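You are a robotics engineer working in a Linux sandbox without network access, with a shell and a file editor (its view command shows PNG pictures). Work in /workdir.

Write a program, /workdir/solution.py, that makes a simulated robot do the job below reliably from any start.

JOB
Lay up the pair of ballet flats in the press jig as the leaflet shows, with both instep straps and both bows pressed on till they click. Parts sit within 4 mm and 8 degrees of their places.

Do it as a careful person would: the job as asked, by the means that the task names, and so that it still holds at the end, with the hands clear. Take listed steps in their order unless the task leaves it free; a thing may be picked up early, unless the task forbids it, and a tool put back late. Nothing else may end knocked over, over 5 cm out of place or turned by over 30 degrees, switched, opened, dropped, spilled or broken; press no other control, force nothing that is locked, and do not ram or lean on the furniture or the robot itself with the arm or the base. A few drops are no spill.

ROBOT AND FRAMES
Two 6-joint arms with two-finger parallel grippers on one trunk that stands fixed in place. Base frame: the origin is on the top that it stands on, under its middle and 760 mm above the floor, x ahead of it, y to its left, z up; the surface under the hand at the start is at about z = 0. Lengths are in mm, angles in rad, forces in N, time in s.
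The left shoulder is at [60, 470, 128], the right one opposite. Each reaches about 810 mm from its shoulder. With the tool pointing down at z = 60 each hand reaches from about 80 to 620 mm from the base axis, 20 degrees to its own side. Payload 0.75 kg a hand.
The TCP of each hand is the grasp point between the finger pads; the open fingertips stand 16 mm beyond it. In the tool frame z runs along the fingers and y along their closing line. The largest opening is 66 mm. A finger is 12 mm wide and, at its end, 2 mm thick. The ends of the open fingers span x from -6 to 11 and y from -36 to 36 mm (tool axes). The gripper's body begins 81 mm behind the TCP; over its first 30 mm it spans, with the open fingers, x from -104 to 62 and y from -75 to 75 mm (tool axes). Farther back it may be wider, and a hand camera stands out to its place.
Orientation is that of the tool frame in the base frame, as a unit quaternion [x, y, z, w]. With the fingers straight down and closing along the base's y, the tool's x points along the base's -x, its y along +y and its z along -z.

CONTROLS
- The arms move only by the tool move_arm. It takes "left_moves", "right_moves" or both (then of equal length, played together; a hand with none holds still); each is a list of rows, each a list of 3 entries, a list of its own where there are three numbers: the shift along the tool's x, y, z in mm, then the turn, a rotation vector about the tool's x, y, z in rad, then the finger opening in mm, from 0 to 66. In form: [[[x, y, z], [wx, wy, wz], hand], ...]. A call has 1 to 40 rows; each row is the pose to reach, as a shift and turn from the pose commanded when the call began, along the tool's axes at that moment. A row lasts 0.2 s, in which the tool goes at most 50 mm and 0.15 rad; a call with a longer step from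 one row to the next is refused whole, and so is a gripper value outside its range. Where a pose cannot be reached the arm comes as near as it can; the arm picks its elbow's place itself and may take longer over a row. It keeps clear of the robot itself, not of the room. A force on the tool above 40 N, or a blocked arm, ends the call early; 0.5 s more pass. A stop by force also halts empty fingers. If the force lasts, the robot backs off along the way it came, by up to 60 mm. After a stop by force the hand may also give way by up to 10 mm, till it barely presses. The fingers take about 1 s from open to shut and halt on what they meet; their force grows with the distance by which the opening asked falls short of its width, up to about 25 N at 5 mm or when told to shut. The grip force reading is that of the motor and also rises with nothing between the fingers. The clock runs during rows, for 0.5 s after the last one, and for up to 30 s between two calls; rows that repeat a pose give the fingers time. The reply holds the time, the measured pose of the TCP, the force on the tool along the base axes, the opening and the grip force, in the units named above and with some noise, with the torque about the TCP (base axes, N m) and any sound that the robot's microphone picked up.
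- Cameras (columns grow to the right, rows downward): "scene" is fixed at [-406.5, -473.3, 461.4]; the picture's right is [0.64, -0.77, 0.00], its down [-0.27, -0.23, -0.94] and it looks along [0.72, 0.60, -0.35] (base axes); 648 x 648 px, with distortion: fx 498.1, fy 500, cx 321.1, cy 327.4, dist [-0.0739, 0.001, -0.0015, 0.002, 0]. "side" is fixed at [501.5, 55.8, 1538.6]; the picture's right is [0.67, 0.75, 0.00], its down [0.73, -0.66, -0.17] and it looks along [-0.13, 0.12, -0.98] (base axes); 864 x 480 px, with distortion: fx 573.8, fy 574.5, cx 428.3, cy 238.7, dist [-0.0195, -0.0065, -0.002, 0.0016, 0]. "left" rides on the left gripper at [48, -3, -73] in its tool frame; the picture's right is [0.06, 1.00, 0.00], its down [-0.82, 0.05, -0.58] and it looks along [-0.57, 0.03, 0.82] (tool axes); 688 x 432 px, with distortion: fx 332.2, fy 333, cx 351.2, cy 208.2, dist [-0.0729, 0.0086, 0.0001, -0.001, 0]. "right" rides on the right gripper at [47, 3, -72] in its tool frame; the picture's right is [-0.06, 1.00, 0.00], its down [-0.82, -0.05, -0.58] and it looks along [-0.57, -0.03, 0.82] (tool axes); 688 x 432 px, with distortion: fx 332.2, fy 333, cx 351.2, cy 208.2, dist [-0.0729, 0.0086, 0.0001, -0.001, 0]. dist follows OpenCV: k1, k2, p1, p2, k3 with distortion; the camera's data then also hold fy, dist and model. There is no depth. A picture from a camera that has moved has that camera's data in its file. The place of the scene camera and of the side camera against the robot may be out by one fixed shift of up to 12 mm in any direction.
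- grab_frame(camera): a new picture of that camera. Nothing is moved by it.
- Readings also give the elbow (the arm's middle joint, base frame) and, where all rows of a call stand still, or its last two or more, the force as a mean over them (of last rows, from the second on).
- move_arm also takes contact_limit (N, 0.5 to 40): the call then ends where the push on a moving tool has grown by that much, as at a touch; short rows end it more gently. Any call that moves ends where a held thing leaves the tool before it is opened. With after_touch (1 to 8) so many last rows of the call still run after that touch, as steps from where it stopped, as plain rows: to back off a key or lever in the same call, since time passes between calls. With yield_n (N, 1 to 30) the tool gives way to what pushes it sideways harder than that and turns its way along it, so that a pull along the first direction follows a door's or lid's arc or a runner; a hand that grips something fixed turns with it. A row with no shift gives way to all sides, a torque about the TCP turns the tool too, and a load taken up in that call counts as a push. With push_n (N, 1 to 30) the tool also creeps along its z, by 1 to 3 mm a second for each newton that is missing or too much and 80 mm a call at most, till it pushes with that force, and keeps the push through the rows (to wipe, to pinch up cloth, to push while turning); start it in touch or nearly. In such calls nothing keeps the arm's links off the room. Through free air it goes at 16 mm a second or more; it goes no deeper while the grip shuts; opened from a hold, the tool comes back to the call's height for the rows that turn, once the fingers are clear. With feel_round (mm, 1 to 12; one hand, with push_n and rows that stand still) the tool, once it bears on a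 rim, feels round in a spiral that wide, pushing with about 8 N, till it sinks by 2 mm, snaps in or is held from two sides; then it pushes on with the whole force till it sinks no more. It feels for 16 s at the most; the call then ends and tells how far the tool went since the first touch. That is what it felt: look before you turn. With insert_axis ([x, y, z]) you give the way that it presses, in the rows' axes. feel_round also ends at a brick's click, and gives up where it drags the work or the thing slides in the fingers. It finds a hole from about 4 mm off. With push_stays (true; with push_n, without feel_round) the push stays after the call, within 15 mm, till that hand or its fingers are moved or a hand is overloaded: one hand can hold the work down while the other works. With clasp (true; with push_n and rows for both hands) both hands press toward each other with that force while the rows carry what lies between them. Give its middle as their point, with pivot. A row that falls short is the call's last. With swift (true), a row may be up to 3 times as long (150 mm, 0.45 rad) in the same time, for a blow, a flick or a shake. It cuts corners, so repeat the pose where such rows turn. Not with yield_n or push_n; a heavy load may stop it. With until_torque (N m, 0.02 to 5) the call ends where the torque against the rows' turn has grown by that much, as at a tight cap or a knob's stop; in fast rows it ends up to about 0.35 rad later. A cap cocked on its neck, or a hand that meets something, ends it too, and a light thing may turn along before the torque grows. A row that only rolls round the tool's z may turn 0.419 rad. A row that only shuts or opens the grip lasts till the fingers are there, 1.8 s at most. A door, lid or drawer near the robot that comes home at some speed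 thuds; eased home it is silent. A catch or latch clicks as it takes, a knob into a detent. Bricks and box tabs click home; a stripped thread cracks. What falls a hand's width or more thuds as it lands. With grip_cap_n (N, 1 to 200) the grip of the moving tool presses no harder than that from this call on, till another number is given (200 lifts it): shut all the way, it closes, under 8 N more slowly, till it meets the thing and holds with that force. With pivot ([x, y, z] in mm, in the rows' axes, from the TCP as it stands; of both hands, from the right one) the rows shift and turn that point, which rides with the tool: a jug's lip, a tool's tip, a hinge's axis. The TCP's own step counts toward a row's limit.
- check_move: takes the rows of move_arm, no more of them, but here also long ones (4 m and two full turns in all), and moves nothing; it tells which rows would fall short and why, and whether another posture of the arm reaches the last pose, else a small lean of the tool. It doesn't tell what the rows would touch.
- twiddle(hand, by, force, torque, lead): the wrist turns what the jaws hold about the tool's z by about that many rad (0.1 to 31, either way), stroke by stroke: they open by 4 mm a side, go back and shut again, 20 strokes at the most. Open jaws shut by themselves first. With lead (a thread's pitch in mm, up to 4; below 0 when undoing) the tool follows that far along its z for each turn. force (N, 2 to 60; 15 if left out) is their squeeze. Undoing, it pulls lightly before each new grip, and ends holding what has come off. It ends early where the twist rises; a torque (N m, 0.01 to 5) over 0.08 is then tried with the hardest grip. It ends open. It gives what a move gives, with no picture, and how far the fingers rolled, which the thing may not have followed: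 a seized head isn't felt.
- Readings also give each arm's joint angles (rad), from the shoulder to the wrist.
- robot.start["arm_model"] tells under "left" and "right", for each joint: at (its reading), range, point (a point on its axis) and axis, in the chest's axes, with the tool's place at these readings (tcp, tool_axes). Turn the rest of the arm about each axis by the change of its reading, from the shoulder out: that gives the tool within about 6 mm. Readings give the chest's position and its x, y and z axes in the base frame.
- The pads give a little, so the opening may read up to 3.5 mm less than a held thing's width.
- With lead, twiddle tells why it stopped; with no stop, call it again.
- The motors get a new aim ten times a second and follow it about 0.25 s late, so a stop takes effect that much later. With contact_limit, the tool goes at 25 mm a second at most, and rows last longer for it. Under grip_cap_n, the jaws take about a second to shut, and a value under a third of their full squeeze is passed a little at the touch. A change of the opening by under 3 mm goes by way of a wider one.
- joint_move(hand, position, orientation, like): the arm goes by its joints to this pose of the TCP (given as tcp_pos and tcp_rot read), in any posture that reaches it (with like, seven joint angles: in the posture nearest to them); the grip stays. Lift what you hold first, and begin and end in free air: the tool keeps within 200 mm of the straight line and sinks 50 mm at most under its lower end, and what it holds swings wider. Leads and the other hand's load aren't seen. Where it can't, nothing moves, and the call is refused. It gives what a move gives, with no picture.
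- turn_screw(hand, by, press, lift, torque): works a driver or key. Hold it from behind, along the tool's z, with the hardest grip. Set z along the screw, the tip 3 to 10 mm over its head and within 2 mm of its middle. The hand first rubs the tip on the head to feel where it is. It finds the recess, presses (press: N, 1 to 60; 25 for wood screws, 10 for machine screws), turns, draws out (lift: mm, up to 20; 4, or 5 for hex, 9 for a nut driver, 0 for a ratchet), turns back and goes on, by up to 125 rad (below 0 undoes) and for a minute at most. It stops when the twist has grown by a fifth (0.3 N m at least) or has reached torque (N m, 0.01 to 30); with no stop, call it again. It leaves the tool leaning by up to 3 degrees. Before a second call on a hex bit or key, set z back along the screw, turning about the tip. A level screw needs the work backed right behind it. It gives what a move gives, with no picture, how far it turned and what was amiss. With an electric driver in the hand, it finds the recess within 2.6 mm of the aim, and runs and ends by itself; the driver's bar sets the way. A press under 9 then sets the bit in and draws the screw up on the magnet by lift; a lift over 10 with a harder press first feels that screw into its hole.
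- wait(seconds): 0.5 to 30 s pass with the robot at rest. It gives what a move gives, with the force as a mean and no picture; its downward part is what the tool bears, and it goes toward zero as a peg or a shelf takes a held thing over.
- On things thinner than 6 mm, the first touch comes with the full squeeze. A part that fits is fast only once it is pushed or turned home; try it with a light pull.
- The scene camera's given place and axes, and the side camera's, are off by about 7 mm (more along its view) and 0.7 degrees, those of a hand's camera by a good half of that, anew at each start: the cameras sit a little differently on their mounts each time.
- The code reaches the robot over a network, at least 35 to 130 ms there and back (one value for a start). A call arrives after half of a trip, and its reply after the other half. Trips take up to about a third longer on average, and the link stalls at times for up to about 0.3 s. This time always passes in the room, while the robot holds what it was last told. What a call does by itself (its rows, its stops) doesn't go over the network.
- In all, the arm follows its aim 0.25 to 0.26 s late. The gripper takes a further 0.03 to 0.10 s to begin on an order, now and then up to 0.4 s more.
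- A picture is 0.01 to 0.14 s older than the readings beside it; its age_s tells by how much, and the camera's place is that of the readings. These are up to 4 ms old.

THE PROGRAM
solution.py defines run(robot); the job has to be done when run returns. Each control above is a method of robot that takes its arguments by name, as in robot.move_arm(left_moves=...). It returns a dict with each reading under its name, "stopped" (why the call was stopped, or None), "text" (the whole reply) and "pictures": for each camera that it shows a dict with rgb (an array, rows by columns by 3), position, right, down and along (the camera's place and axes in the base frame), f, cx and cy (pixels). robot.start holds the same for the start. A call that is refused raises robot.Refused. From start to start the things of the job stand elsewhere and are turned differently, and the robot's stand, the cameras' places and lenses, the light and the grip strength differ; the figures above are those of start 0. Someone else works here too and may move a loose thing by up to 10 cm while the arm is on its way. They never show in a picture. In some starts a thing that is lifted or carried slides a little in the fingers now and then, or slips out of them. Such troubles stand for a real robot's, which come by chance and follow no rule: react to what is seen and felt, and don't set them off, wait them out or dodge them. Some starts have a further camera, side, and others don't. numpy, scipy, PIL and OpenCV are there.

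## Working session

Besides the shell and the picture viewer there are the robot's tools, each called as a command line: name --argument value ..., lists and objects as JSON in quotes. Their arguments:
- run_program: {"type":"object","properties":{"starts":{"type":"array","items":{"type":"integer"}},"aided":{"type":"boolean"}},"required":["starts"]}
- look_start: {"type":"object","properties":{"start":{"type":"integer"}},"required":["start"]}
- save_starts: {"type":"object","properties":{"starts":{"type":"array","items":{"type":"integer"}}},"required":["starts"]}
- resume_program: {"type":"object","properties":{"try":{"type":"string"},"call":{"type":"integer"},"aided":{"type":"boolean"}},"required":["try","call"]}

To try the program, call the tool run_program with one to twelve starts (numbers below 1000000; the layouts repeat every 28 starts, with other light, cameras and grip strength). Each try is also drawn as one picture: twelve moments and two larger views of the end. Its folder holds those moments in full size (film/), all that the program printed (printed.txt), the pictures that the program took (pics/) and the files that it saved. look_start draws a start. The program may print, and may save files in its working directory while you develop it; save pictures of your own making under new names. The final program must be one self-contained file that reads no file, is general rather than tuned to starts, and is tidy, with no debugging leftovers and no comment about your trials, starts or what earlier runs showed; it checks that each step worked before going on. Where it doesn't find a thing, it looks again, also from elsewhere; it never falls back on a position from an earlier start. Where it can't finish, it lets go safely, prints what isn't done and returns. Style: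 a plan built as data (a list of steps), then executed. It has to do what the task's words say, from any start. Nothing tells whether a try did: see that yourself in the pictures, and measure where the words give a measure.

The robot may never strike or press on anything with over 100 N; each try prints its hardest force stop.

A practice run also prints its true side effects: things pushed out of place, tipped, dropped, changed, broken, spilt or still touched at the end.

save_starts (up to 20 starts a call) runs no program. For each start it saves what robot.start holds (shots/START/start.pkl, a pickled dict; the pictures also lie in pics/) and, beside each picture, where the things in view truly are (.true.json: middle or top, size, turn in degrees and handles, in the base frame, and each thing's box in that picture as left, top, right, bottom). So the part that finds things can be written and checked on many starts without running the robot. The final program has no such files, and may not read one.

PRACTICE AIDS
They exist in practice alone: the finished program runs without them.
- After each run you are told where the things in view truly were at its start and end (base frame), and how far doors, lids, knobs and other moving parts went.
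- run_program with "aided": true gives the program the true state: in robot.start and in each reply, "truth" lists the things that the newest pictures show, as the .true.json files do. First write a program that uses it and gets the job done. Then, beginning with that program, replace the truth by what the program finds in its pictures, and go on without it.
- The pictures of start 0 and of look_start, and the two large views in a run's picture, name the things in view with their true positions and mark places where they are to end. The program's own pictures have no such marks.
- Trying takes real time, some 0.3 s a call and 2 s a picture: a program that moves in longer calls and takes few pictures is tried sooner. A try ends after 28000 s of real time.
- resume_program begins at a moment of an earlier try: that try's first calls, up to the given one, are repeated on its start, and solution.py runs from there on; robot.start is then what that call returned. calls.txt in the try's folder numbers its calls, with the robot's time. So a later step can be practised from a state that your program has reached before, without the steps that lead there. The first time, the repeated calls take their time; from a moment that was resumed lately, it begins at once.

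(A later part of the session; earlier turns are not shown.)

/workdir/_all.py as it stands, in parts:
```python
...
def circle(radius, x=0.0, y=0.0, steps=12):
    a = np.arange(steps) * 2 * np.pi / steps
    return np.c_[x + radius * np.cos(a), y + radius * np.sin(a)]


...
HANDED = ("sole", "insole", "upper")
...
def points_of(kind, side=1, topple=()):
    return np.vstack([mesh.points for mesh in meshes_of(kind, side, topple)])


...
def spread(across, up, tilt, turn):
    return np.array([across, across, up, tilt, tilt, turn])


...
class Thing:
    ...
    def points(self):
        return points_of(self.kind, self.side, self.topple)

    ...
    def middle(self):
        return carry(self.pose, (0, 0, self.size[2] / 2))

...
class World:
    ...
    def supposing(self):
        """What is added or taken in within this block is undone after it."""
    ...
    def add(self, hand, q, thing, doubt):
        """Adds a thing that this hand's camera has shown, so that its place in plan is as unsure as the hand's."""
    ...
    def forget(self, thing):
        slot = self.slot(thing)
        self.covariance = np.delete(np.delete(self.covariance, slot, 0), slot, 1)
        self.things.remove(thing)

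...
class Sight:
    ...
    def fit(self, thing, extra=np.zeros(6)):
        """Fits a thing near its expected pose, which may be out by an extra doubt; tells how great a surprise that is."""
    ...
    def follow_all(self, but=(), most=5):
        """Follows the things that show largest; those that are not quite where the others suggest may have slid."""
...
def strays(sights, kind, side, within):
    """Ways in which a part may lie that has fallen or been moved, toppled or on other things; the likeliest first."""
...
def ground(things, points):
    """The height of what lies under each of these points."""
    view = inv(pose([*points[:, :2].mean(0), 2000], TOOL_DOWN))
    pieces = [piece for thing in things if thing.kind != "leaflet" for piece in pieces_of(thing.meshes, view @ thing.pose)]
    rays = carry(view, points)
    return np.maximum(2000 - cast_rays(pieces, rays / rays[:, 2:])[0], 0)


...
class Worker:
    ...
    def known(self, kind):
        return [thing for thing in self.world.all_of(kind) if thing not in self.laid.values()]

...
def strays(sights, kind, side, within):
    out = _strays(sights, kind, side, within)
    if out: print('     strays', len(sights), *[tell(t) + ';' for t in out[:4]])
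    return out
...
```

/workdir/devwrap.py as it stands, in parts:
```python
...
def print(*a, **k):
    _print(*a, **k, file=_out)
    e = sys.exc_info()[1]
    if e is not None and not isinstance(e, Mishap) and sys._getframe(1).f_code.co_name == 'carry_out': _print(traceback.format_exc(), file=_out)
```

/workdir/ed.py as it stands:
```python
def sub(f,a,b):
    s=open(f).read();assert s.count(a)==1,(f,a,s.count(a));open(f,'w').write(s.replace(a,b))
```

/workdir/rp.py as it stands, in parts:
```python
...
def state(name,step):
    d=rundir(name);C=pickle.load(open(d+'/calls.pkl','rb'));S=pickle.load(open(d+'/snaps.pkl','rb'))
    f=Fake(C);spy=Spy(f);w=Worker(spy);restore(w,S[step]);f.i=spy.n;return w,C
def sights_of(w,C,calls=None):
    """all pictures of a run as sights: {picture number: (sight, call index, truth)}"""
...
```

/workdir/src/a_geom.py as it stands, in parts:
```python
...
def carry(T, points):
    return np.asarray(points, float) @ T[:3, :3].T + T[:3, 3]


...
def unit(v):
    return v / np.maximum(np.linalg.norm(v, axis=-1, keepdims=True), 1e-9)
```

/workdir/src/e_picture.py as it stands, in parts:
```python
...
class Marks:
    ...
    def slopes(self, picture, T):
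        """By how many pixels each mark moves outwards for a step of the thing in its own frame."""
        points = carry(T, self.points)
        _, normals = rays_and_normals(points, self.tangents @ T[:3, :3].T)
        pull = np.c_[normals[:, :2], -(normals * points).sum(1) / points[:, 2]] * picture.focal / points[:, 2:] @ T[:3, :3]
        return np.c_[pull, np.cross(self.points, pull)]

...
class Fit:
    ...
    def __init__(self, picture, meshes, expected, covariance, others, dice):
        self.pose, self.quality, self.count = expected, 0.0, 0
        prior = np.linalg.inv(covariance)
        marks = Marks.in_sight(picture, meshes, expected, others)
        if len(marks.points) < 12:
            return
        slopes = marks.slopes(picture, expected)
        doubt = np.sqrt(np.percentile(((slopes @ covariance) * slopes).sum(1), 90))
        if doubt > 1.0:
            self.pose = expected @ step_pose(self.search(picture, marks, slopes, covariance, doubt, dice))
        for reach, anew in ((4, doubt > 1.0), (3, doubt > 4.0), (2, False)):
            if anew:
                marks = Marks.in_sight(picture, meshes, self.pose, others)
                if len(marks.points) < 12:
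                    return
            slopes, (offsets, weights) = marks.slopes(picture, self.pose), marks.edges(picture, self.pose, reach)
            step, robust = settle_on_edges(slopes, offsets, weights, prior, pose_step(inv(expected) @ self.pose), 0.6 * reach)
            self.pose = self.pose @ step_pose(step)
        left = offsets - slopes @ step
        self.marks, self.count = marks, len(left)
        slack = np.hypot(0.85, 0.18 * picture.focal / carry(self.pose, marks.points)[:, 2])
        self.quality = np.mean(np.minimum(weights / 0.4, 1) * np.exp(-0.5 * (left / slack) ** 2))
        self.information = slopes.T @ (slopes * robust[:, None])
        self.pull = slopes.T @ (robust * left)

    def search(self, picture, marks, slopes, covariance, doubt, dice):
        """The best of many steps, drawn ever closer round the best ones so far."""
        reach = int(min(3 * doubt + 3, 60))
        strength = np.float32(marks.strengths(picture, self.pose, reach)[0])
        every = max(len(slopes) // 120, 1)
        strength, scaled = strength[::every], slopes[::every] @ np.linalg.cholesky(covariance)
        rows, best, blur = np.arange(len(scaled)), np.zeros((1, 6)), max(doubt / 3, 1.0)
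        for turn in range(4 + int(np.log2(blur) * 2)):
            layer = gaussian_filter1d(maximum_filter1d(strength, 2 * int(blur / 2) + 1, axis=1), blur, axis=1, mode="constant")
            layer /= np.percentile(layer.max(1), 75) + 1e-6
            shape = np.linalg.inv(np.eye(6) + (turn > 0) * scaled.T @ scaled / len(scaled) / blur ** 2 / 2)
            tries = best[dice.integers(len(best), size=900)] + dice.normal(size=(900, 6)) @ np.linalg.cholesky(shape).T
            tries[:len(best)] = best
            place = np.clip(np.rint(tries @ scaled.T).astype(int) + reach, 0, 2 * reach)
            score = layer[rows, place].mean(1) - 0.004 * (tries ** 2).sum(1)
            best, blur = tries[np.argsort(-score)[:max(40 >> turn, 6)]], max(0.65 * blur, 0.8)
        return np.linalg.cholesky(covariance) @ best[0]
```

```bash
cd /workdir && cp -r src old/src10 && python3 - <<'E'
from ed import sub
sub('src/e_picture.py',"""            tries[:len(best)] = best
""","""            tries[:len(best)], tries[-1] = best, 0
""")
sub('src/e_picture.py',"""        self.pose, self.quality, self.count = expected, 0.0, 0
""","""        self.pose, self.quality, self.weakest, self.count = expected, 0.0, 0.0, 0
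""")
sub('src/e_picture.py',"""        self.quality = np.mean(np.minimum(weights / 0.4, 1) * np.exp(-0.5 * (left / slack) ** 2))
""","""        shown = np.minimum(weights / 0.4, 1) * np.exp(-0.5 * (left / slack) ** 2)
        facing = (unit(slopes[:, :2]) @ circle(1, steps=12).T) ** 6
        self.quality = shown.mean()
        self.weakest = ((shown @ facing + 0.5 * self.quality) / (facing.sum(0) + 0.5)).min()
""")
E
sed -n 1,84p src/a_geom.py | grep -n "def unit" -A3; grep -n "def circle" -A5 src/*.py
cat > t36.py <<'E'
from rp import *
import re
def events(pattern,kinds):
    for d in sorted(glob.glob('/workdir/runs/'+pattern)):
        if not os.path.exists(d+'/calls.pkl') or not os.path.exists(d+'/log.txt'): continue
        step=None;pics=[]
        for l in open(d+'/log.txt'):
            m=re.match(r'STEP (\w+) (-?1) ',l)
            if m: step=(m[1],int(m[2]))
            m=re.match(r'\s+pic(\d+) ',l)
            if m: pics.append(int(m[1]))
            m=re.match(r'\s+SEARCH (\w+) (\d+) views.*?: \w+([+-]1) top(\(.*?\)) \[(.*?)\].*?q([\d.]+) (?:TRUE \[(.*?)\] (\S+) tilt (\d+))?',l)
            if m and m[1] in kinds and step:
                yield os.path.basename(d),step,m[1],int(m[3]),pics[-int(m[2]):],np.array(m[5].split(),float),float(m[6]),np.array(m[7].split(','),float) if m[7] else None,m[9]
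def prepare(run,step,kind,side,pics):
    w,C=state(run,step)
    for t in w.world.things:
        for k,v in dict(strayed=False).items(): t.__dict__.setdefault(k,v)
    for t in w.known(kind):
        if kind not in HANDED or t.side==side: w.world.forget(t)
    S=sights_of(w,C,pics)
    for n in pics: S[n].follow_all()
    return w,[S[n] for n in pics]
def clearance(world,t):
    P=carry(t.pose,(t.points-t.points.mean(0))*[0.9,0.9,1]+t.points.mean(0))
    P=np.vstack([P,(P+P.mean(0))/2])
    return (P[:,2]-ground(world.things,P)).min()
def weakest(sights,t):
    w=sights[0].world
    with w.supposing():
        w.add(sights[0].hand,sights[0].q,t,spread(1,1,.02,.02))
        F=[s.fit(t) for s in sights]
    return np.average([f.weakest for f in F],weights=[f.count+1e-6 for f in F]),sum(f.count for f in F)
if __name__=='__main__':
  for run,step,kind,side,pics,p,q,true,tilt in events(sys.argv[1],sys.argv[2].split(',')):
    w,sights=prepare(run,step,kind,side,pics[-3:])
    size=np.ptp(points_of(kind),axis=0).max()
    found=strays(sights,kind,side,lambda P:np.linalg.norm(P[:,:2]-p[:2],axis=1)<15+0.2*size)
    out=[]
    for t in found[:3]:
        out.append('%s q%.2f w%.2f/%d c%.1f'%(t.middle.round(),t.quality,*weakest(sights,t),clearance(w.world,t)))
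    print(run,kind,'REAL' if true is not None and np.linalg.norm(true[:2]-p[:2])<16 else '----',tilt,q,*out,sep=' | ',flush=True)
E
time python3 t36.py '02[5-8]*' shank
```

```text
83:def unit(v):
84-    return v / np.maximum(np.linalg.norm(v, axis=-1, keepdims=True), 1e-9)
src/c_mesh.py:76:def circle(radius, x=0.0, y=0.0, steps=12):
src/c_mesh.py-77-    a = np.arange(steps) * 2 * np.pi / steps
src/c_mesh.py-78-    return np.c_[x + radius * np.cos(a), y + radius * np.sin(a)]
src/c_mesh.py-79-
src/c_mesh.py-80-
src/c_mesh.py-81-def d_shape(length, width, radius, x=0.0, y=0.0):
     strays 3 shank+1 top() [130.2 -56.8  -1.3] yaw -175 lean 15 q0.89; shank+1 top() [130.4 -55.5  -2.3] yaw 6 lean 11 q0.86; shank+1 top(50, 0) [129.2 -59.3   3.9] yaw 6 lean 12 q0.82; shank+1 top(0, 50) [134.3 -61.9   2.5] yaw 168 lean 49 q0.78;
025_start84 | shank | REAL | 0 | 0.89 | [130. -57.  -1.] q0.89 w0.80/297 c-3.4 | [130. -56.  -2.] q0.86 w0.71/294 c-4.4 | [129. -59.   4.] q0.82 w0.50/311 c-1.1
     strays 3 shank+1 top() [ 233.6 -232.3   14.6] yaw -2 lean 1 q0.93; shank+1 top() [ 231.1 -234.8   15.1] yaw 178 lean 2 q0.92; shank+1 top() [ 230.2 -234.6   14.9] yaw -2 lean 1 q0.91; shank+1 top(50, 0) [ 230.8 -234.7   16.1] yaw -2 lean 29 q0.89;
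025_start87 | shank | REAL | 0 | 0.91 | [ 234. -232.   15.] q0.93 w0.88/312 c-0.6 | [ 231. -235.   15.] q0.92 w0.89/311 c-0.1 | [ 230. -235.   15.] q0.91 w0.88/312 c-0.3
     strays 3 shank+1 top() [296.7 -56.6  22.1] yaw -180 lean 5 q0.83; shank+1 top() [297.2 -55.8  20.9] yaw 0 lean 2 q0.82; shank+1 top(50, 0) [298.6 -59.5  24.2] yaw -179 lean 39 q0.71; shank+1 top(0, 50) [292.5 -56.7  23.3] yaw -164 lean 25 q0.70;
025_start91 | shank | ---- | 0 | 0.82 | [297. -57.  22.] q0.83 w0.70/176 c0.1 | [297. -56.  21.] q0.82 w0.72/200 c-0.7 | [299. -59.  24.] q0.71 w0.78/211 c0.4
     strays 3 shank+1 top() [384.7 520.   14.8] yaw -176 lean 1 q0.95; shank+1 top() [383.7 522.   14.8] yaw -176 lean 0 q0.95; shank+1 top() [382.9 520.   14.8] yaw -176 lean 0 q0.95; shank+1 top(50, 0) [384.1 521.5  14.6] yaw -176 lean 46 q0.94;
027_start95 | shank | REAL | 0 | 0.96 | [385. 520.  15.] q0.95 w0.91/298 c-0.7 | [384. 522.  15.] q0.95 w0.90/270 c-0.7 | [383. 520.  15.] q0.95 w0.90/296 c-0.7
     strays 3 shank+1 top() [386.1 369.1   0. ] yaw 175 lean 3 q0.97; shank+1 top() [386.4 369.2  -0.1] yaw -5 lean 1 q0.96; shank+1 top() [385.9 368.7  -0.1] yaw -5 lean 2 q0.96; shank+1 top() [390.4 364.5  -2.2] yaw -5 lean 6 q0.92;
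027_start97 | shank | REAL | 0 | 0.96 | [386. 369.   0.] q0.97 w0.93/298 c-1.1 | [386. 369.  -0.] q0.96 w0.91/300 c-1.3 | [386. 369.  -0.] q0.96 w0.90/297 c-1.1
     strays 3 shank+1 top() [328.4 468.8  14.8] yaw 171 lean 2 q0.97; shank+1 top() [327.4 468.5  14.9] yaw -9 lean 3 q0.96; shank+1 top() [327.4 470.   14.9] yaw -9 lean 3 q0.94; shank+1 top(50, 0) [329.8 459.8  16.8] yaw 170 lean 37 q0.93;
028_start100 | shank | REAL | 0 | 0.94 | [328. 469.  15.] q0.97 w0.83/294 c-0.6 | [327. 469.  15.] q0.96 w0.93/293 c-0.5 | [327. 470.  15.] q0.94 w0.91/294 c-0.5
     strays 3 shank+1 top() [ 298.  -288.7   17.8] yaw -173 lean 1 q0.99; shank+1 top() [ 298.4 -288.4   18.7] yaw -173 lean 1 q0.98; shank+1 top(50, 0) [ 298.  -288.8   17.9] yaw -173 lean 45 q0.97; shank+1 top(0, 50) [ 292.5 -289.5   21.4] yaw 177 lean 39 q0.90;
028_start102 | shank | REAL | 0 | 0.99 | [ 298. -289.   18.] q0.99 w0.97/238 c-0.8 | [ 298. -288.   19.] q0.98 w0.97/141 c-0.1 | [ 298. -289.   18.] q0.97 w0.96/96 c-1.3
     strays 3 shank+1 top(50, 0) [259.7  70.2  12.8] yaw -1 lean 5 q0.77; shank+1 top(50, 0) [273.5  77.3  14. ] yaw 176 lean 34 q0.69; shank+1 top() [269.   73.9  17.2] yaw 168 lean 13 q0.65; shank+1 top() [278.3  69.2  21.2] yaw 178 lean 10 q0.62;
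028_start103 | shank | ---- | 0 | 0.65 | [260.  70.  13.] q0.77 w0.37/113 c-22.9 | [273.  77.  14.] q0.69 w0.50/162 c-6.6 | [269.  74.  17.] q0.65 w0.47/209 c-13.1
     strays 3 shank+1 top() [294.4  69.6  16.3] yaw -180 lean 38 q0.80; shank+1 top(50, 0) [300.4  75.2  20. ] yaw 0 lean 37 q0.79; shank+1 top(50, 0) [288.5  74.    7.4] yaw 1 lean 38 q0.77; shank+1 top(50, 0) [299.9  80.8  22.6] yaw -0 lean 25 q0.67;
028_start103 | shank | ---- | 0 | 0.96 | [294.  70.  16.] q0.80 w0.61/147 c-18.5 | [300.  75.  20.] q0.79 w0.53/286 c2.5 | [289.  74.   7.] q0.77 w0.51/134 c-9.2
     strays 3 shank+1 top(50, 0) [256.1  -2.5   3. ] yaw -1 lean 26 q0.80; shank+1 top() [249.1  -1.6   2.1] yaw -1 lean 4 q0.73; shank+1 top() [277.   -2.    1.9] yaw 179 lean 10 q0.69; shank+1 top(50, 0) [284.6  -9.6   9.9] yaw 179 lean 30 q0.68;
028_start103 | shank | ---- | 0 | 0.72 | [256.  -3.   3.] q0.80 w0.36/174 c-3.4 | [249.  -2.   2.] q0.73 w0.12/147 c-9.2 | [277.  -2.   2.] q0.69 w0.20/155 c-8.1
     strays 3 shank+1 top(50, 0) [296.2  75.9  17.7] yaw 0 lean 17 q0.85; shank+1 top() [291.   69.3  19.2] yaw 180 lean 3 q0.83; shank+1 top(50, 0) [308.6  72.2  17.6] yaw 179 lean 19 q0.76; shank+1 top(50, 0) [293.7  73.6   9.5] yaw 1 lean 29 q0.75;
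028_start103 | shank | ---- | 0 | 0.76 | [296.  76.  18.] q0.85 w0.24/206 c1.8 | [291.  69.  19.] q0.83 w0.69/126 c-12.2 | [309.  72.  18.] q0.76 w0.28/113 c-17.2
     strays 3 shank+1 top(50, 0) [263.2  -8.    4.2] yaw -1 lean 17 q0.87; shank+1 top(50, 0) [295.8  -7.8   5. ] yaw -1 lean 9 q0.81; shank+1 top(50, 0) [263.3  -4.   -0.6] yaw 179 lean 4 q0.78; shank+1 top() [259.3  -2.7   1.6] yaw -1 lean 1 q0.75;
028_start103 | shank | ---- | 0 | 0.82 | [263.  -8.   4.] q0.87 w0.21/261 c-1.5 | [296.  -8.   5.] q0.81 w0.26/274 c-0.3 | [263.  -4.  -1.] q0.78 w0.26/205 c-15.1
     strays 3 shank+1 top(50, 0) [318.4  82.1   9.7] yaw -165 lean 1 q0.68; shank+1 top(50, 0) [306.3  75.7  16.7] yaw 16 lean 25 q0.66; shank+1 top(50, 0) [336.4 110.1  17.2] yaw -15 lean 4 q0.59; shank+1 top(50, 0) [306.3  79.8  20.9] yaw -1 lean 12 q0.58;
028_start103 | shank | ---- | 0 | 0.68 | [318.  82.  10.] q0.68 w0.51/127 c-5.4 | [306.  76.  17.] q0.66 w0.37/161 c-19.4 | [336. 110.  17.] q0.59 w0.43/252 c1.6
     strays 3 shank+1 top(50, 0) [308.4  -8.4   7.9] yaw -0 lean 11 q0.85; shank+1 top(50, 0) [301.2  -3.7  10.2] yaw -1 lean 11 q0.83; shank+1 top(50, 0) [287.7  -4.5  -2.1] yaw 179 lean 2 q0.82; shank+1 top(50, 0) [324.9  -4.2   8.3] yaw -1 lean 20 q0.78;
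028_start103 | shank | ---- | 0 | 0.83 | [308.  -8.   8.] q0.85 w0.34/259 c1.8 | [301.  -4.  10.] q0.83 w0.26/268 c3.6 | [288.  -5.  -2.] q0.82 w0.23/143 c-16.8
     strays 3 shank+1 top() [359.5 545.5  14.3] yaw -167 lean 2 q0.96; shank+1 top() [358.4 546.4  14.5] yaw 13 lean 2 q0.95; shank+1 top(50, 0) [359.6 547.2  14.3] yaw -167 lean 44 q0.94; shank+1 top(50, 0) [357.7 545.1  15.2] yaw 13 lean 38 q0.92;
028_start104 | shank | REAL | 0 | 0.96 | [360. 546.  14.] q0.96 w0.89/247 c-1.2 | [358. 546.  15.] q0.95 w0.89/216 c-1.0 | [360. 547.  14.] q0.94 w0.84/250 c-1.3
     strays 3 shank+1 top() [ 243.8 -308.9   15.1] yaw 172 lean 5 q0.96; shank+1 top() [ 246.2 -308.    15.1] yaw -8 lean 4 q0.95; shank+1 top() [ 246.2 -313.2   13.6] yaw 172 lean 7 q0.90; shank+1 top(50, 0) [ 244.8 -307.7   14.9] yaw -8 lean 33 q0.87;
028_start104 | shank | REAL | 0 | 0.94 | [ 244. -309.   15.] q0.96 w0.92/298 c-0.3 | [ 246. -308.   15.] q0.95 w0.92/269 c-0.3 | [ 246. -313.   14.] q0.90 w0.22/266 c-1.8
     strays 3 shank+1 top() [312.1  73.8  13.3] yaw 1 lean 0 q0.95; shank+1 top(50, 0) [292.5  85.6  19.5] yaw 1 lean 26 q0.78; shank+1 top() [298.5  74.3  15.6] yaw -178 lean 4 q0.74; shank+1 top(50, 0) [320.5  80.5  15.5] yaw 14 lean 6 q0.61;
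028_start105 | shank | ---- | 0 | 0.67 | [312.  74.  13.] q0.95 w0.00/0 c-14.6 | [293.  86.  20.] q0.78 w0.30/266 c3.5 | [298.  74.  16.] q0.74 w0.51/88 c-15.6
     strays 3 shank+1 top() [311.1  14.3  16.9] yaw -180 lean 9 q0.77; shank+1 top(50, 0) [314.1  19.5  17.9] yaw 1 lean 24 q0.74; shank+1 top() [271.2   2.2  -0.4] yaw 0 lean 1 q0.71; shank+1 top() [276.5   2.7  -0.3] yaw -180 lean 2 q0.68;
028_start105 | shank | ---- | 0 | 0.72 | [311.  14.  17.] q0.77 w0.16/271 c-13.8 | [314.  20.  18.] q0.74 w0.16/271 c-18.1 | [271.   2.  -0.] q0.71 w0.11/141 c-11.2
     strays 3 shank+1 top(50, 0) [313.3   0.3  10. ] yaw -2 lean 14 q0.87; shank+1 top() [323.6   7.1   1.2] yaw 180 lean 4 q0.82; shank+1 top() [335.7   3.9  -2.3] yaw -180 lean 4 q0.76; shank+1 top(50, 0) [306.7  16.3  25.1] yaw 169 lean 27 q0.50;
028_start105 | shank | ---- | 0 | 0.89 | [313.   0.  10.] q0.87 w0.35/196 c0.8 | [324.   7.   1.] q0.82 w0.17/91 c-11.1 | [336.   4.  -2.] q0.76 w0.14/136 c-14.4
     strays 3 shank+1 top(50, 0) [289.3  -0.8   5.4] yaw 0 lean 8 q0.85; shank+1 top(50, 0) [285.6   5.1   3.5] yaw -180 lean 10 q0.81; shank+1 top() [272.5   2.3   0. ] yaw 0 lean 1 q0.74; shank+1 top(50, 0) [297.7  16.8  19.1] yaw 178 lean 7 q0.62;
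028_start105 | shank | ---- | 0 | 0.86 | [289.  -1.   5.] q0.85 w0.28/234 c0.1 | [286.   5.   4.] q0.81 w0.16/182 c-12.0 | [272.   2.   0.] q0.74 w0.15/146 c-11.0
     strays 3 shank+1 top(50, 0) [292.6  51.8  22.2] yaw -1 lean 35 q0.90; shank+1 top(50, 0) [292.1  52.2  19.8] yaw 1 lean 39 q0.89; shank+1 top() [293.5  52.5  22.5] yaw 179 lean 6 q0.88; shank+1 top(50, 0) [292.3  51.8  22.2] yaw 180 lean 10 q0.83;
028_start98 | shank | REAL | 0 | 0.87 | [293.  52.  22.] q0.90 w0.64/113 c-2.2 | [292.  52.  20.] q0.89 w0.80/111 c-5.0 | [294.  52.  23.] q0.88 w0.71/130 c-1.7
real	0m43.160s
user	1m21.945s
sys	0m0.288s
```

```bash
cd /workdir && sed -i 's/^def events/import rp\nrp.strays=strays=_s=rp._strays\ndef events/' t36.py && (time python3 t36.py '02[78]*' heel,cushion,gel,strap,bow,sole,insole,upper) 2>&1 | cut -c1-170
```

```text
027_start86 | cushion | REAL | 0 | 0.95 | [ 292. -477.   17.] q0.96 w0.93/342 c0.5 | [ 293. -477.   17.] q0.95 w0.93/342 c0.4 | [ 293. -477.   17.] q0.95 w0.93/343 c0.4
027_start86 | insole | REAL | 180 | 0.93 | [308. 147.   0.] q0.96 w0.93/574 c-2.3 | [308. 146.   0.] q0.93 w0.93/575 c-2.1 | [309. 146.   0.] q0.92 w0.94/560 c-2.3
027_start86 | insole | REAL | 0 | 0.96 | [252. 582.   1.] q0.96 w0.95/750 c-0.6 | [253. 581.   1.] q0.96 w0.95/751 c-0.8 | [252. 582.   1.] q0.96 w0.95/754 c-2.3
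027_start86 | gel | REAL | 30 | 0.87 | [ 342. -480.   16.] q0.89 w0.79/248 c1.7 | [ 341. -480.   16.] q0.89 w0.78/249 c0.8 | [ 342. -480.   15.] q0.86 w0.78/249 c0.7
027_start86 | upper | REAL | 0 | 0.82 | [ 91. 219.  22.] q0.83 w0.73/896 c-1.1 | [ 91. 219.  22.] q0.82 w0.71/892 c-1.1 | [ 90. 219.  22.] q0.81 w0.72/886 c-1.1
027_start86 | upper | REAL | 28 | 0.77 | [192. -39.  56.] q0.76 w0.65/882 c3.3 | [198. -33.  43.] q0.30 w0.36/846 c-6.2 | [197. -27.  27.] q0.24 w0.07/725 c-12.4
027_start86 | bow | REAL | 180 | 0.83 | [417. 352.   6.] q0.84 w0.79/329 c0.8 | [417. 352.   6.] q0.84 w0.79/333 c0.8 | [419. 352.   5.] q0.80 w0.77/325 c-0.2
027_start86 | bow | REAL | 180 | 0.81 | [120. 240.   6.] q0.81 w0.76/342 c1.0 | [120. 240.   6.] q0.81 w0.76/343 c1.1 | [120. 240.   6.] q0.81 w0.75/335 c1.0
027_start86 | upper | REAL | 4 | 0.75 | [319.  54.  53.] q0.69 w0.67/881 c-1.9 | [319.  54.  53.] q0.69 w0.67/873 c-1.8 | [319.  54.  53.] q0.68 w0.68/875 c-2.1
027_start86 | bow | REAL | 180 | 0.81 | [123. 241.   6.] q0.82 w0.77/333 c1.2 | [122. 241.   6.] q0.80 w0.75/343 c1.0 | [121. 240.   6.] q0.77 w0.77/341 c0.8
027_start86 | upper | REAL | 0 | 0.79 | [313.  59.  54.] q0.73 w0.69/875 c-0.5 | [313.  59.  54.] q0.72 w0.65/861 c-0.5 | [313.  59.  54.] q0.72 w0.70/854 c-0.2
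027_start86 | strap | REAL | 0 | 0.85 | [260. 609.  35.] q0.79 w0.67/457 c19.6 | [262. 609.  35.] q0.78 w0.66/452 c19.4 | [259. 609.  35.] q0.74 w0.66/453 c19.8
027_start86 | bow | REAL | 180 | 0.82 | [122. 240.   6.] q0.81 w0.75/343 c1.3 | [121. 240.   6.] q0.81 w0.76/343 c0.6 | [122. 240.   6.] q0.81 w0.75/336 c1.2
027_start87 | cushion | REAL | 40 | 0.93 | [309.  73.  12.] q0.92 w0.78/308 c-0.5 | [307.  73.  12.] q0.92 w0.79/308 c-0.7 | [307.  73.  12.] q0.92 w0.78/309 c-0.8
027_start87 | cushion | REAL | 0 | 0.85 | [301.  70.   2.] q0.88 w0.77/260 c-18.0 | [302.  71.   2.] q0.87 w0.80/288 c-18.1 | [301.  70.   2.] q0.87 w0.72/244 c-18.2
027_start87 | insole | REAL | 11 | 0.93 | [237.   8.  41.] q0.93 w0.91/730 c-0.3 | [235.   8.  39.] q0.81 w0.91/731 c-2.1 | [239.   3.  26.] q0.49 w0.29/702 c-13.8
027_start87 | strap | ---- | 0 | 0.91 | [151.   1.  15.] q0.91 w0.83/404 c-0.1 | [151.   1.  15.] q0.91 w0.82/396 c0.1 | [150.   1.  15.] q0.90 w0.83/395 c0.1
027_start87 | bow | REAL | 90 | 0.88 | [386. 298.  15.] q0.79 w0.74/273 c-0.2 | [386. 296.  14.] q0.72 w0.79/265 c-1.3 | [387. 298.  15.] q0.60 w0.51/278 c-1.9
027_start89 | heel | REAL | 0 | 0.73 | [253. -71.  12.] q0.71 w0.62/381 c1.4 | [252. -71.  12.] q0.71 w0.62/385 c1.4 | [249. -73.  12.] q0.48 w0.39/233 c-13.2
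027_start89 | sole | REAL | 0 | 0.92 | [ 55. 679.   6.] q0.93 w0.89/443 c-1.1 | [ 54. 679.   6.] q0.93 w0.90/434 c-1.1 | [ 55. 679.   6.] q0.92 w0.89/436 c-1.0
027_start89 | cushion | REAL | 0 | 0.86 | [335.  21.   2.] q0.89 w0.84/356 c-0.6 | [336.  21.   2.] q0.89 w0.79/359 c-0.5 | [336.  21.   2.] q0.86 w0.78/361 c-0.1
027_start89 | cushion | REAL | 0 | 0.92 | [343.  49.   2.] q0.93 w0.89/362 c-0.5 | [344.  48.   2.] q0.93 w0.83/359 c-0.6 | [344.  49.   2.] q0.92 w0.89/361 c-0.7
027_start89 | upper | REAL | 0 | 0.82 | [326. 402.  22.] q0.82 w0.73/941 c-0.8 | [328. 402.  22.] q0.82 w0.72/953 c-1.0 | [328. 401.  22.] q0.82 w0.73/942 c-0.9
027_start90 | cushion | REAL | 0 | 0.9 | [ 329. -432.   17.] q0.95 w0.93/364 c0.2 | [ 329. -433.   17.] q0.90 w0.82/365 c-0.1 | [ 331. -432.   17.] q0.89 w0.80/365 c-0.0
027_start90 | cushion | REAL | 180 | 0.93 | [331. -57.  26.] q0.96 w0.91/354 c-0.4 | [332. -55.  26.] q0.95 w0.91/358 c-0.3 | [334. -55.  27.] q0.92 w0.89/367 c-0.3
027_start91 | sole | REAL | 0 | 0.86 | [ 351. -195.    6.] q0.88 w0.81/412 c-1.4 | [ 353. -194.    6.] q0.87 w0.81/416 c-1.1 | [ 352. -195.    6.] q0.87 w0.82/415 c-1.5
027_start91 | cushion | REAL | 0 | 0.91 | [299. 119.   2.] q0.91 w0.87/336 c-0.9 | [302. 118.   4.] q0.87 w0.82/335 c1.2 | [299. 119.   3.] q0.83 w0.75/330 c-1.4
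027_start91 | cushion | REAL | 0 | 0.96 | [148. 265.   3.] q0.96 w0.92/359 c0.7 | [144. 264.   3.] q0.96 w0.93/359 c0.5 | [149. 262.   3.] q0.94 w0.92/362 c0.8
027_start91 | cushion | REAL | 0 | 0.96 | [150. 267.   3.] q0.97 w0.94/360 c0.7 | [147. 267.   3.] q0.97 w0.94/360 c0.8 | [146. 266.   3.] q0.97 w0.94/359 c1.0
027_start91 | cushion | REAL | 0 | 0.91 | [ 369. -380.   20.] q0.93 w0.90/361 c-0.6 | [ 369. -379.   20.] q0.93 w0.89/357 c-0.8 | [ 369. -380.   20.] q0.92 w0.89/361 c-0.
027_start91 | gel | REAL | 180 | 0.91 | [290. 331.   3.] q0.91 w0.81/249 c-0.2 | [290. 331.   3.] q0.91 w0.80/252 c-0.2 | [289. 331.   2.] q0.91 w0.83/240 c-2.3
027_start91 | upper | REAL | 0 | 0.79 | [111.  37.  23.] q0.80 w0.71/896 c-0.4 | [111.  37.  23.] q0.79 w0.72/880 c-0.6 | [111.  37.  23.] q0.79 w0.68/892 c-0.4
027_start91 | upper | REAL | 10 | 0.81 | [175.  38.  39.] q0.82 w0.66/870 c-0.8 | [176.  37.  39.] q0.80 w0.69/862 c-1.4 | [175.  35.  39.] q0.79 w0.68/874 c-1.5
027_start91 | upper | REAL | 0 | 0.7 | [  92. -234.   23.] q0.70 w0.62/918 c-0.4 | [  92. -234.   23.] q0.70 w0.62/913 c-0.3 | [  92. -233.   23.] q0.68 w0.63/910 c-0.7
027_start93 | sole | REAL | 0 | 0.89 | [323.  48.  25.] q0.90 w0.85/412 c-1.1 | [323.  48.  25.] q0.88 w0.86/410 c-1.0 | [323.  48.  24.] q0.88 w0.86/399 c-1.2
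027_start93 | upper | REAL | 0 | 0.71 | [142.  91.  22.] q0.72 w0.65/853 c-0.6 | [142.  91.  22.] q0.71 w0.64/849 c-0.6 | [142.  91.  22.] q0.70 w0.67/845 c-0.8
027_start93 | strap | ---- | 0 | 0.86 | [ 109. -194.   15.] q0.88 w0.80/408 c-0.3 | [ 109. -194.   15.] q0.87 w0.80/407 c-0.1 | [ 110. -195.   15.] q0.87 w0.80/407 c-0.0
027_start94 | heel | ---- | 0 | 0.91 | [ 416. -122.    4.] q0.92 w0.81/412 c0.0 | [ 416. -120.    4.] q0.91 w0.82/407 c-0.1 | [ 416. -120.    4.] q0.91 w0.82/407 c0.0
027_start94 | heel | REAL | 0 | 0.0 | [241. 114.  12.] q0.65 w0.29/75 c-9.8 | [232. 114.  13.] q0.42 w0.28/170 c-28.2 | [242. 129.  30.] q0.42 w0.17/275 c-6.2
027_start94 | heel | REAL | 0 | 0.0 | [237. 114.  16.] q0.45 w0.37/240 c-8.7 | [245. 129.  10.] q0.43 w0.20/274 c-14.8 | [227. 132.  24.] q0.38 w0.31/207 c-10.3
027_start94 | heel | ---- | 0 | 0.48 | [244. 135.   2.] q0.46 w0.22/188 c-21.6 | [253. 112.  20.] q0.46 w0.02/314 c-2.2 | [234. 136.  32.] q0.40 w0.34/367 c-0.2
027_start94 | heel | ---- | 0 | 0.44 | [230. 113.  13.] q0.49 w0.12/276 c-13.3 | [231. 123.  14.] q0.49 w0.31/299 c-18.3 | [225. 133.   7.] q0.47 w0.31/255 c-18.7
027_start95 | cushion | REAL | 0 | 0.93 | [313. 515.  17.] q0.97 w0.94/344 c-0.3 | [312. 515.  17.] q0.96 w0.95/345 c-0.1 | [313. 515.  17.] q0.96 w0.94/345 c-0.3
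027_start95 | upper | REAL | 0 | 0.78 | [269. 302.  22.] q0.79 w0.71/902 c-1.3 | [269. 303.  22.] q0.78 w0.73/912 c-1.2 | [269. 303.  22.] q0.78 w0.70/890 c-1.2
027_start95 | strap | REAL | 0 | 0.89 | [537. 363.  14.] q0.90 w0.82/383 c-0.9 | [537. 363.  14.] q0.90 w0.84/376 c-0.9 | [537. 363.  14.] q0.90 w0.83/378 c-0.9
027_start96 | sole | REAL | 0 | 0.88 | [  71. -240.    7.] q0.91 w0.87/444 c-0.2 | [  69. -239.    7.] q0.91 w0.85/441 c-0.2 | [  69. -238.    7.] q0.91 w0.87/427 c-0.2
027_start96 | gel | REAL | 0 | 0.92 | [218. 430.  18.] q0.91 w0.89/255 c0.1 | [218. 431.  18.] q0.91 w0.87/254 c0.1 | [219. 431.  18.] q0.90 w0.88/252 c0.0
027_start96 | strap | ---- | 0 | 0.85 | [315. -50.  62.] q0.85 w0.76/360 c-6.5 | [314. -49.  62.] q0.85 w0.78/353 c0.7 | [315. -49.  62.] q0.84 w0.77/359 c1.0
027_start96 | bow | ---- | 0 | 0.86 | [ 435. -196.    6.] q0.86 w0.81/326 c1.0 | [ 435. -196.    6.] q0.86 w0.80/324 c1.1 | [ 436. -196.    6.] q0.85 w0.79/331 c1.2
027_start96 | bow | ---- | 0 | 0.75 | [ 150. -260.    6.] q0.77 w0.66/333 c1.0 | [ 149. -259.    6.] q0.75 w0.69/331 c1.0 | [ 153. -259.    6.] q0.71 w0.68/337 c0.4
027_start97 | sole | REAL | 0 | 0.86 | [303. 344.   6.] q0.88 w0.80/402 c-1.2 | [302. 344.   6.] q0.87 w0.81/394 c-1.2 | [303. 344.   6.] q0.86 w0.80/406 c-1.4
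027_start97 | cushion | REAL | 0 | 0.94 | [291. 531.  17.] q0.96 w0.95/345 c0.2 | [291. 532.  17.] q0.96 w0.95/344 c0.1 | [291. 531.  17.] q0.95 w0.95/347 c0.3
027_start97 | upper | REAL | 28 | 0.73 | [257. 128.  42.] q0.74 w0.63/942 c0.5 | [257. 123.  47.] q0.74 w0.64/936 c0.5 | [256. 129.  42.] q0.73 w0.63/938 c0.6
027_start97 | upper | REAL | 0 | 0.83 | [285. -84.  23.] q0.84 w0.78/880 c-0.6 | [285. -84.  23.] q0.84 w0.73/888 c-0.5 | [284. -85.  23.] q0.84 w0.78/894 c-0.8
027_start97 | strap | ---- | 0 | 0.83 | [ 343. -434.    6.] q0.83 w0.78/619 c0.2 | [ 343. -434.    6.] q0.83 w0.77/620 c0.2 | [ 342. -434.    6.] q0.83 w0.77/629 c0.4
027_start97 | bow | ---- | 0 | 0.78 | [ 507. -328.    4.] q0.80 w0.71/338 c-0.7 | [ 507. -328.    4.] q0.79 w0.73/338 c-0.6 | [ 508. -328.    3.] q0.60 w0.53/339 c-7.4
028_start100 | heel | REAL | 0 | 0.97 | [456. 316.   4.] q0.97 w0.92/405 c0.5 | [457. 316.   4.] q0.97 w0.91/410 c0.6 | [457. 316.   4.] q0.96 w0.92/411 c0.5
028_start100 | heel | REAL | 0 | 0.94 | [ 356. -259.    4.] q0.93 w0.85/425 c0.3 | [ 355. -260.    4.] q0.93 w0.85/427 c0.4 | [ 354. -260.    4.] q0.93 w0.85/426 c0.4
028_start100 | insole | REAL | 0 | 0.96 | [249. 399.  17.] q0.97 w0.94/720 c1.1 | [250. 399.  17.] q0.96 w0.94/717 c0.6 | [248. 398.  17.] q0.96 w0.95/720 c1.1
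028_start100 | upper | REAL | 0 | 0.77 | [228. -54.  54.] q0.76 w0.69/889 c0.0 | [229. -54.  54.] q0.76 w0.69/873 c-0.2 | [228. -54.  54.] q0.76 w0.67/872 c-0.1
028_start100 | strap | ---- | 0 | 0.83 | [ 478. -352.    6.] q0.83 w0.74/585 c0.2 | [ 480. -350.    6.] q0.83 w0.73/596 c0.0 | [ 481. -348.    7.] q0.82 w0.74/584 c0.4
028_start100 | bow | ---- | 0 | 0.84 | [ 361. -179.    8.] q0.84 w0.78/307 c-0.6 | [ 362. -178.    9.] q0.84 w0.78/287 c-0.6 | [ 362. -180.    9.] q0.84 w0.78/311 c-0.6
028_start101 | heel | REAL | 0 | 0.97 | [ 436. -274.    4.] q0.97 w0.93/407 c0.2 | [ 436. -274.    4.] q0.96 w0.92/407 c0.2 | [ 435. -274.    4.] q0.96 w0.92/397 c0.1
028_start101 | cushion | REAL | 0 | 0.9 | [332.  46.  27.] q0.90 w0.85/379 c0.3 | [331.  46.  27.] q0.90 w0.89/375 c-0.1 | [332.  45.  27.] q0.88 w0.83/366 c-0.4
028_start101 | cushion | REAL | 0 | 0.93 | [ 302. -470.   17.] q0.97 w0.94/352 c0.1 | [ 304. -470.   17.] q0.95 w0.94/353 c-0.1 | [ 304. -470.   17.] q0.89 w0.91/352 c-0.
028_start101 | bow | REAL | 0 | 0.87 | [368.  50.  66.] q0.88 w0.83/337 c-1.7 | [369.  49.  66.] q0.88 w0.83/336 c-1.3 | [367.  51.  65.] q0.87 w0.83/339 c-1.2
028_start102 | upper | REAL | 0 | 0.8 | [257. 213.  22.] q0.79 w0.73/847 c-0.8 | [257. 213.  23.] q0.79 w0.73/868 c-0.8 | [257. 213.  22.] q0.79 w0.73/859 c-0.8
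028_start103 | sole | REAL | 17 | 0.93 | [193. 167.  21.] q0.94 w0.88/440 c-0.1 | [192. 167.  21.] q0.93 w0.85/446 c-0.1 | [193. 170.  21.] q0.93 w0.88/441 c-0.3
028_start104 | insole | REAL | 0 | 0.93 | [ 338. -149.    2.] q0.97 w0.96/685 c-0.2 | [ 336. -149.    2.] q0.97 w0.96/683 c-0.2 | [ 337. -148.    2.] q0.97 w0.96/685 c-1.
028_start104 | upper | REAL | 16 | 0.76 | [298. -36.  40.] q0.77 w0.65/787 c-0.2 | [298. -38.  40.] q0.77 w0.66/789 c-0.6 | [299. -35.  34.] q0.74 w0.68/796 c0.1
028_start104 | bow | REAL | 0 | 0.78 | [468. 449.   4.] q0.79 w0.67/317 c-1.0 | [467. 448.   4.] q0.79 w0.68/322 c-1.7 | [468. 449.   4.] q0.78 w0.68/317 c-1.1
028_start104 | bow | REAL | 180 | 0.8 | [381. 208.   6.] q0.81 w0.78/312 c0.7 | [382. 208.   6.] q0.81 w0.76/309 c0.7 | [383. 207.   6.] q0.78 w0.76/303 c0.2
028_start104 | bow | REAL | 180 | 0.83 | [211. 299.   6.] q0.84 w0.79/335 c0.8 | [210. 299.   6.] q0.83 w0.77/339 c0.8 | [210. 299.   6.] q0.82 w0.78/333 c0.8
028_start105 | heel | REAL | 0 | 0.99 | [463. 364.   4.] q1.00 w0.99/395 c-0.3 | [463. 364.   4.] q0.99 w0.99/391 c-0.5 | [461. 366.   4.] q0.99 w0.99/394 c-0.4
028_start105 | heel | REAL | 0 | 0.98 | [456. 372.   4.] q0.98 w0.97/401 c0.3 | [455. 372.   4.] q0.98 w0.97/402 c0.1 | [453. 373.   4.] q0.98 w0.97/397 c0.1
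028_start106 | heel | REAL | 0 | 0.87 | [595. 332.   5.] q0.90 w0.70/248 c0.9 | [595. 331.   5.] q0.89 w0.70/236 c1.1 | [594. 323.   8.] q0.85 w0.73/267 c-5.2
028_start106 | heel | REAL | 0 | 0.87 | [590. 333.   5.] q0.89 w0.72/261 c0.4 | [589. 331.   5.] q0.88 w0.70/254 c1.2 | [590. 330.   5.] q0.87 w0.78/267 c-6.1
028_start106 | sole | REAL | 0 | 0.92 | [337. 232.   7.] q0.92 w0.85/420 c-0.2 | [336. 232.   7.] q0.92 w0.85/416 c-0.3 | [337. 230.   7.] q0.91 w0.86/422 c-0.2
028_start106 | bow | REAL | 0 | 0.79 | [472. 464.   4.] q0.79 w0.68/314 c-0.9 | [473. 465.   4.] q0.78 w0.66/314 c-1.0 | [470. 465.   4.] q0.74 w0.66/318 c-2.0
028_start94 | heel | REAL | 0 | 0.96 | [365. -98.   4.] q0.96 w0.91/419 c-0.0 | [364. -97.   4.] q0.96 w0.91/420 c-0.0 | [364. -98.   4.] q0.96 w0.91/415 c0.0
028_start94 | gel | REAL | 0 | 0.96 | [230. 505.  18.] q0.96 w0.91/261 c0.2 | [230. 504.  18.] q0.96 w0.91/263 c0.3 | [229. 504.  18.] q0.96 w0.90/262 c0.2
028_start98 | heel | REAL | 0 | 0.96 | [ 14. 259.   5.] q0.96 w0.90/420 c0.9 | [ 13. 259.   5.] q0.96 w0.89/419 c1.1 | [ 14. 259.   5.] q0.96 w0.90/420 c1.1
028_start98 | heel | REAL | 24 | 0.92 | [ 392. -377.   16.] q0.92 w0.86/389 c1.1 | [ 392. -378.   16.] q0.92 w0.87/389 c-0.3 | [ 391. -378.   16.] q0.91 w0.84/395 c-0.1
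028_start98 | insole | REAL | 0 | 0.96 | [ 288. -374.   17.] q0.96 w0.94/717 c1.1 | [ 288. -374.   17.] q0.96 w0.94/715 c1.0 | [ 288. -373.   17.] q0.96 w0.94/716 c1.2
028_start98 | gel | REAL | 0 | 0.97 | [ 160. -121.    3.] q0.98 w0.94/240 c-0.1 | [ 160. -121.    3.] q0.98 w0.95/239 c-0.1 | [ 160. -121.    3.] q0.98 w0.94/240 c-0.0
028_start98 | gel | REAL | 0 | 0.93 | [ 172. -102.    3.] q0.94 w0.85/223 c-0.0 | [ 173. -102.    3.] q0.94 w0.87/222 c-0.2 | [ 173. -102.    3.] q0.94 w0.86/237 c0.1
028_start99 | sole | REAL | 35 | 0.92 | [ 323. -100.   23.] q0.93 w0.82/414 c-0.4 | [ 323. -101.   23.] q0.92 w0.86/420 c-0.5 | [ 324. -100.   23.] q0.92 w0.83/421 c-1.1
028_start99 | insole | REAL | 9 | 0.97 | [307.  39.  33.] q0.97 w0.96/713 c1.1 | [307.  40.  33.] q0.97 w0.96/700 c0.7 | [307.  39.  33.] q0.97 w0.94/716 c-0.6
028_start99 | upper | REAL | 0 | 0.8 | [356. 272.  22.] q0.80 w0.69/925 c-1.2 | [355. 272.  22.] q0.80 w0.69/922 c-1.2 | [355. 272.  22.] q0.79 w0.68/915 c-1.1
028_start99 | upper | REAL | 0 | 0.8 | [348. 245.  22.] q0.79 w0.70/908 c-1.0 | [347. 245.  22.] q0.79 w0.70/906 c-0.8 | [348. 244.  22.] q0.78 w0.63/917 c-0.9
028_start99 | bow | REAL | 0 | 0.79 | [457. 557.   4.] q0.81 w0.70/335 c-0.7 | [457. 557.   4.] q0.80 w0.70/338 c-0.8 | [454. 556.   3.] q0.67 w0.72/335 c-3.2

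real	6m15.797s
user	12m20.042s
sys	0m1.117s
```

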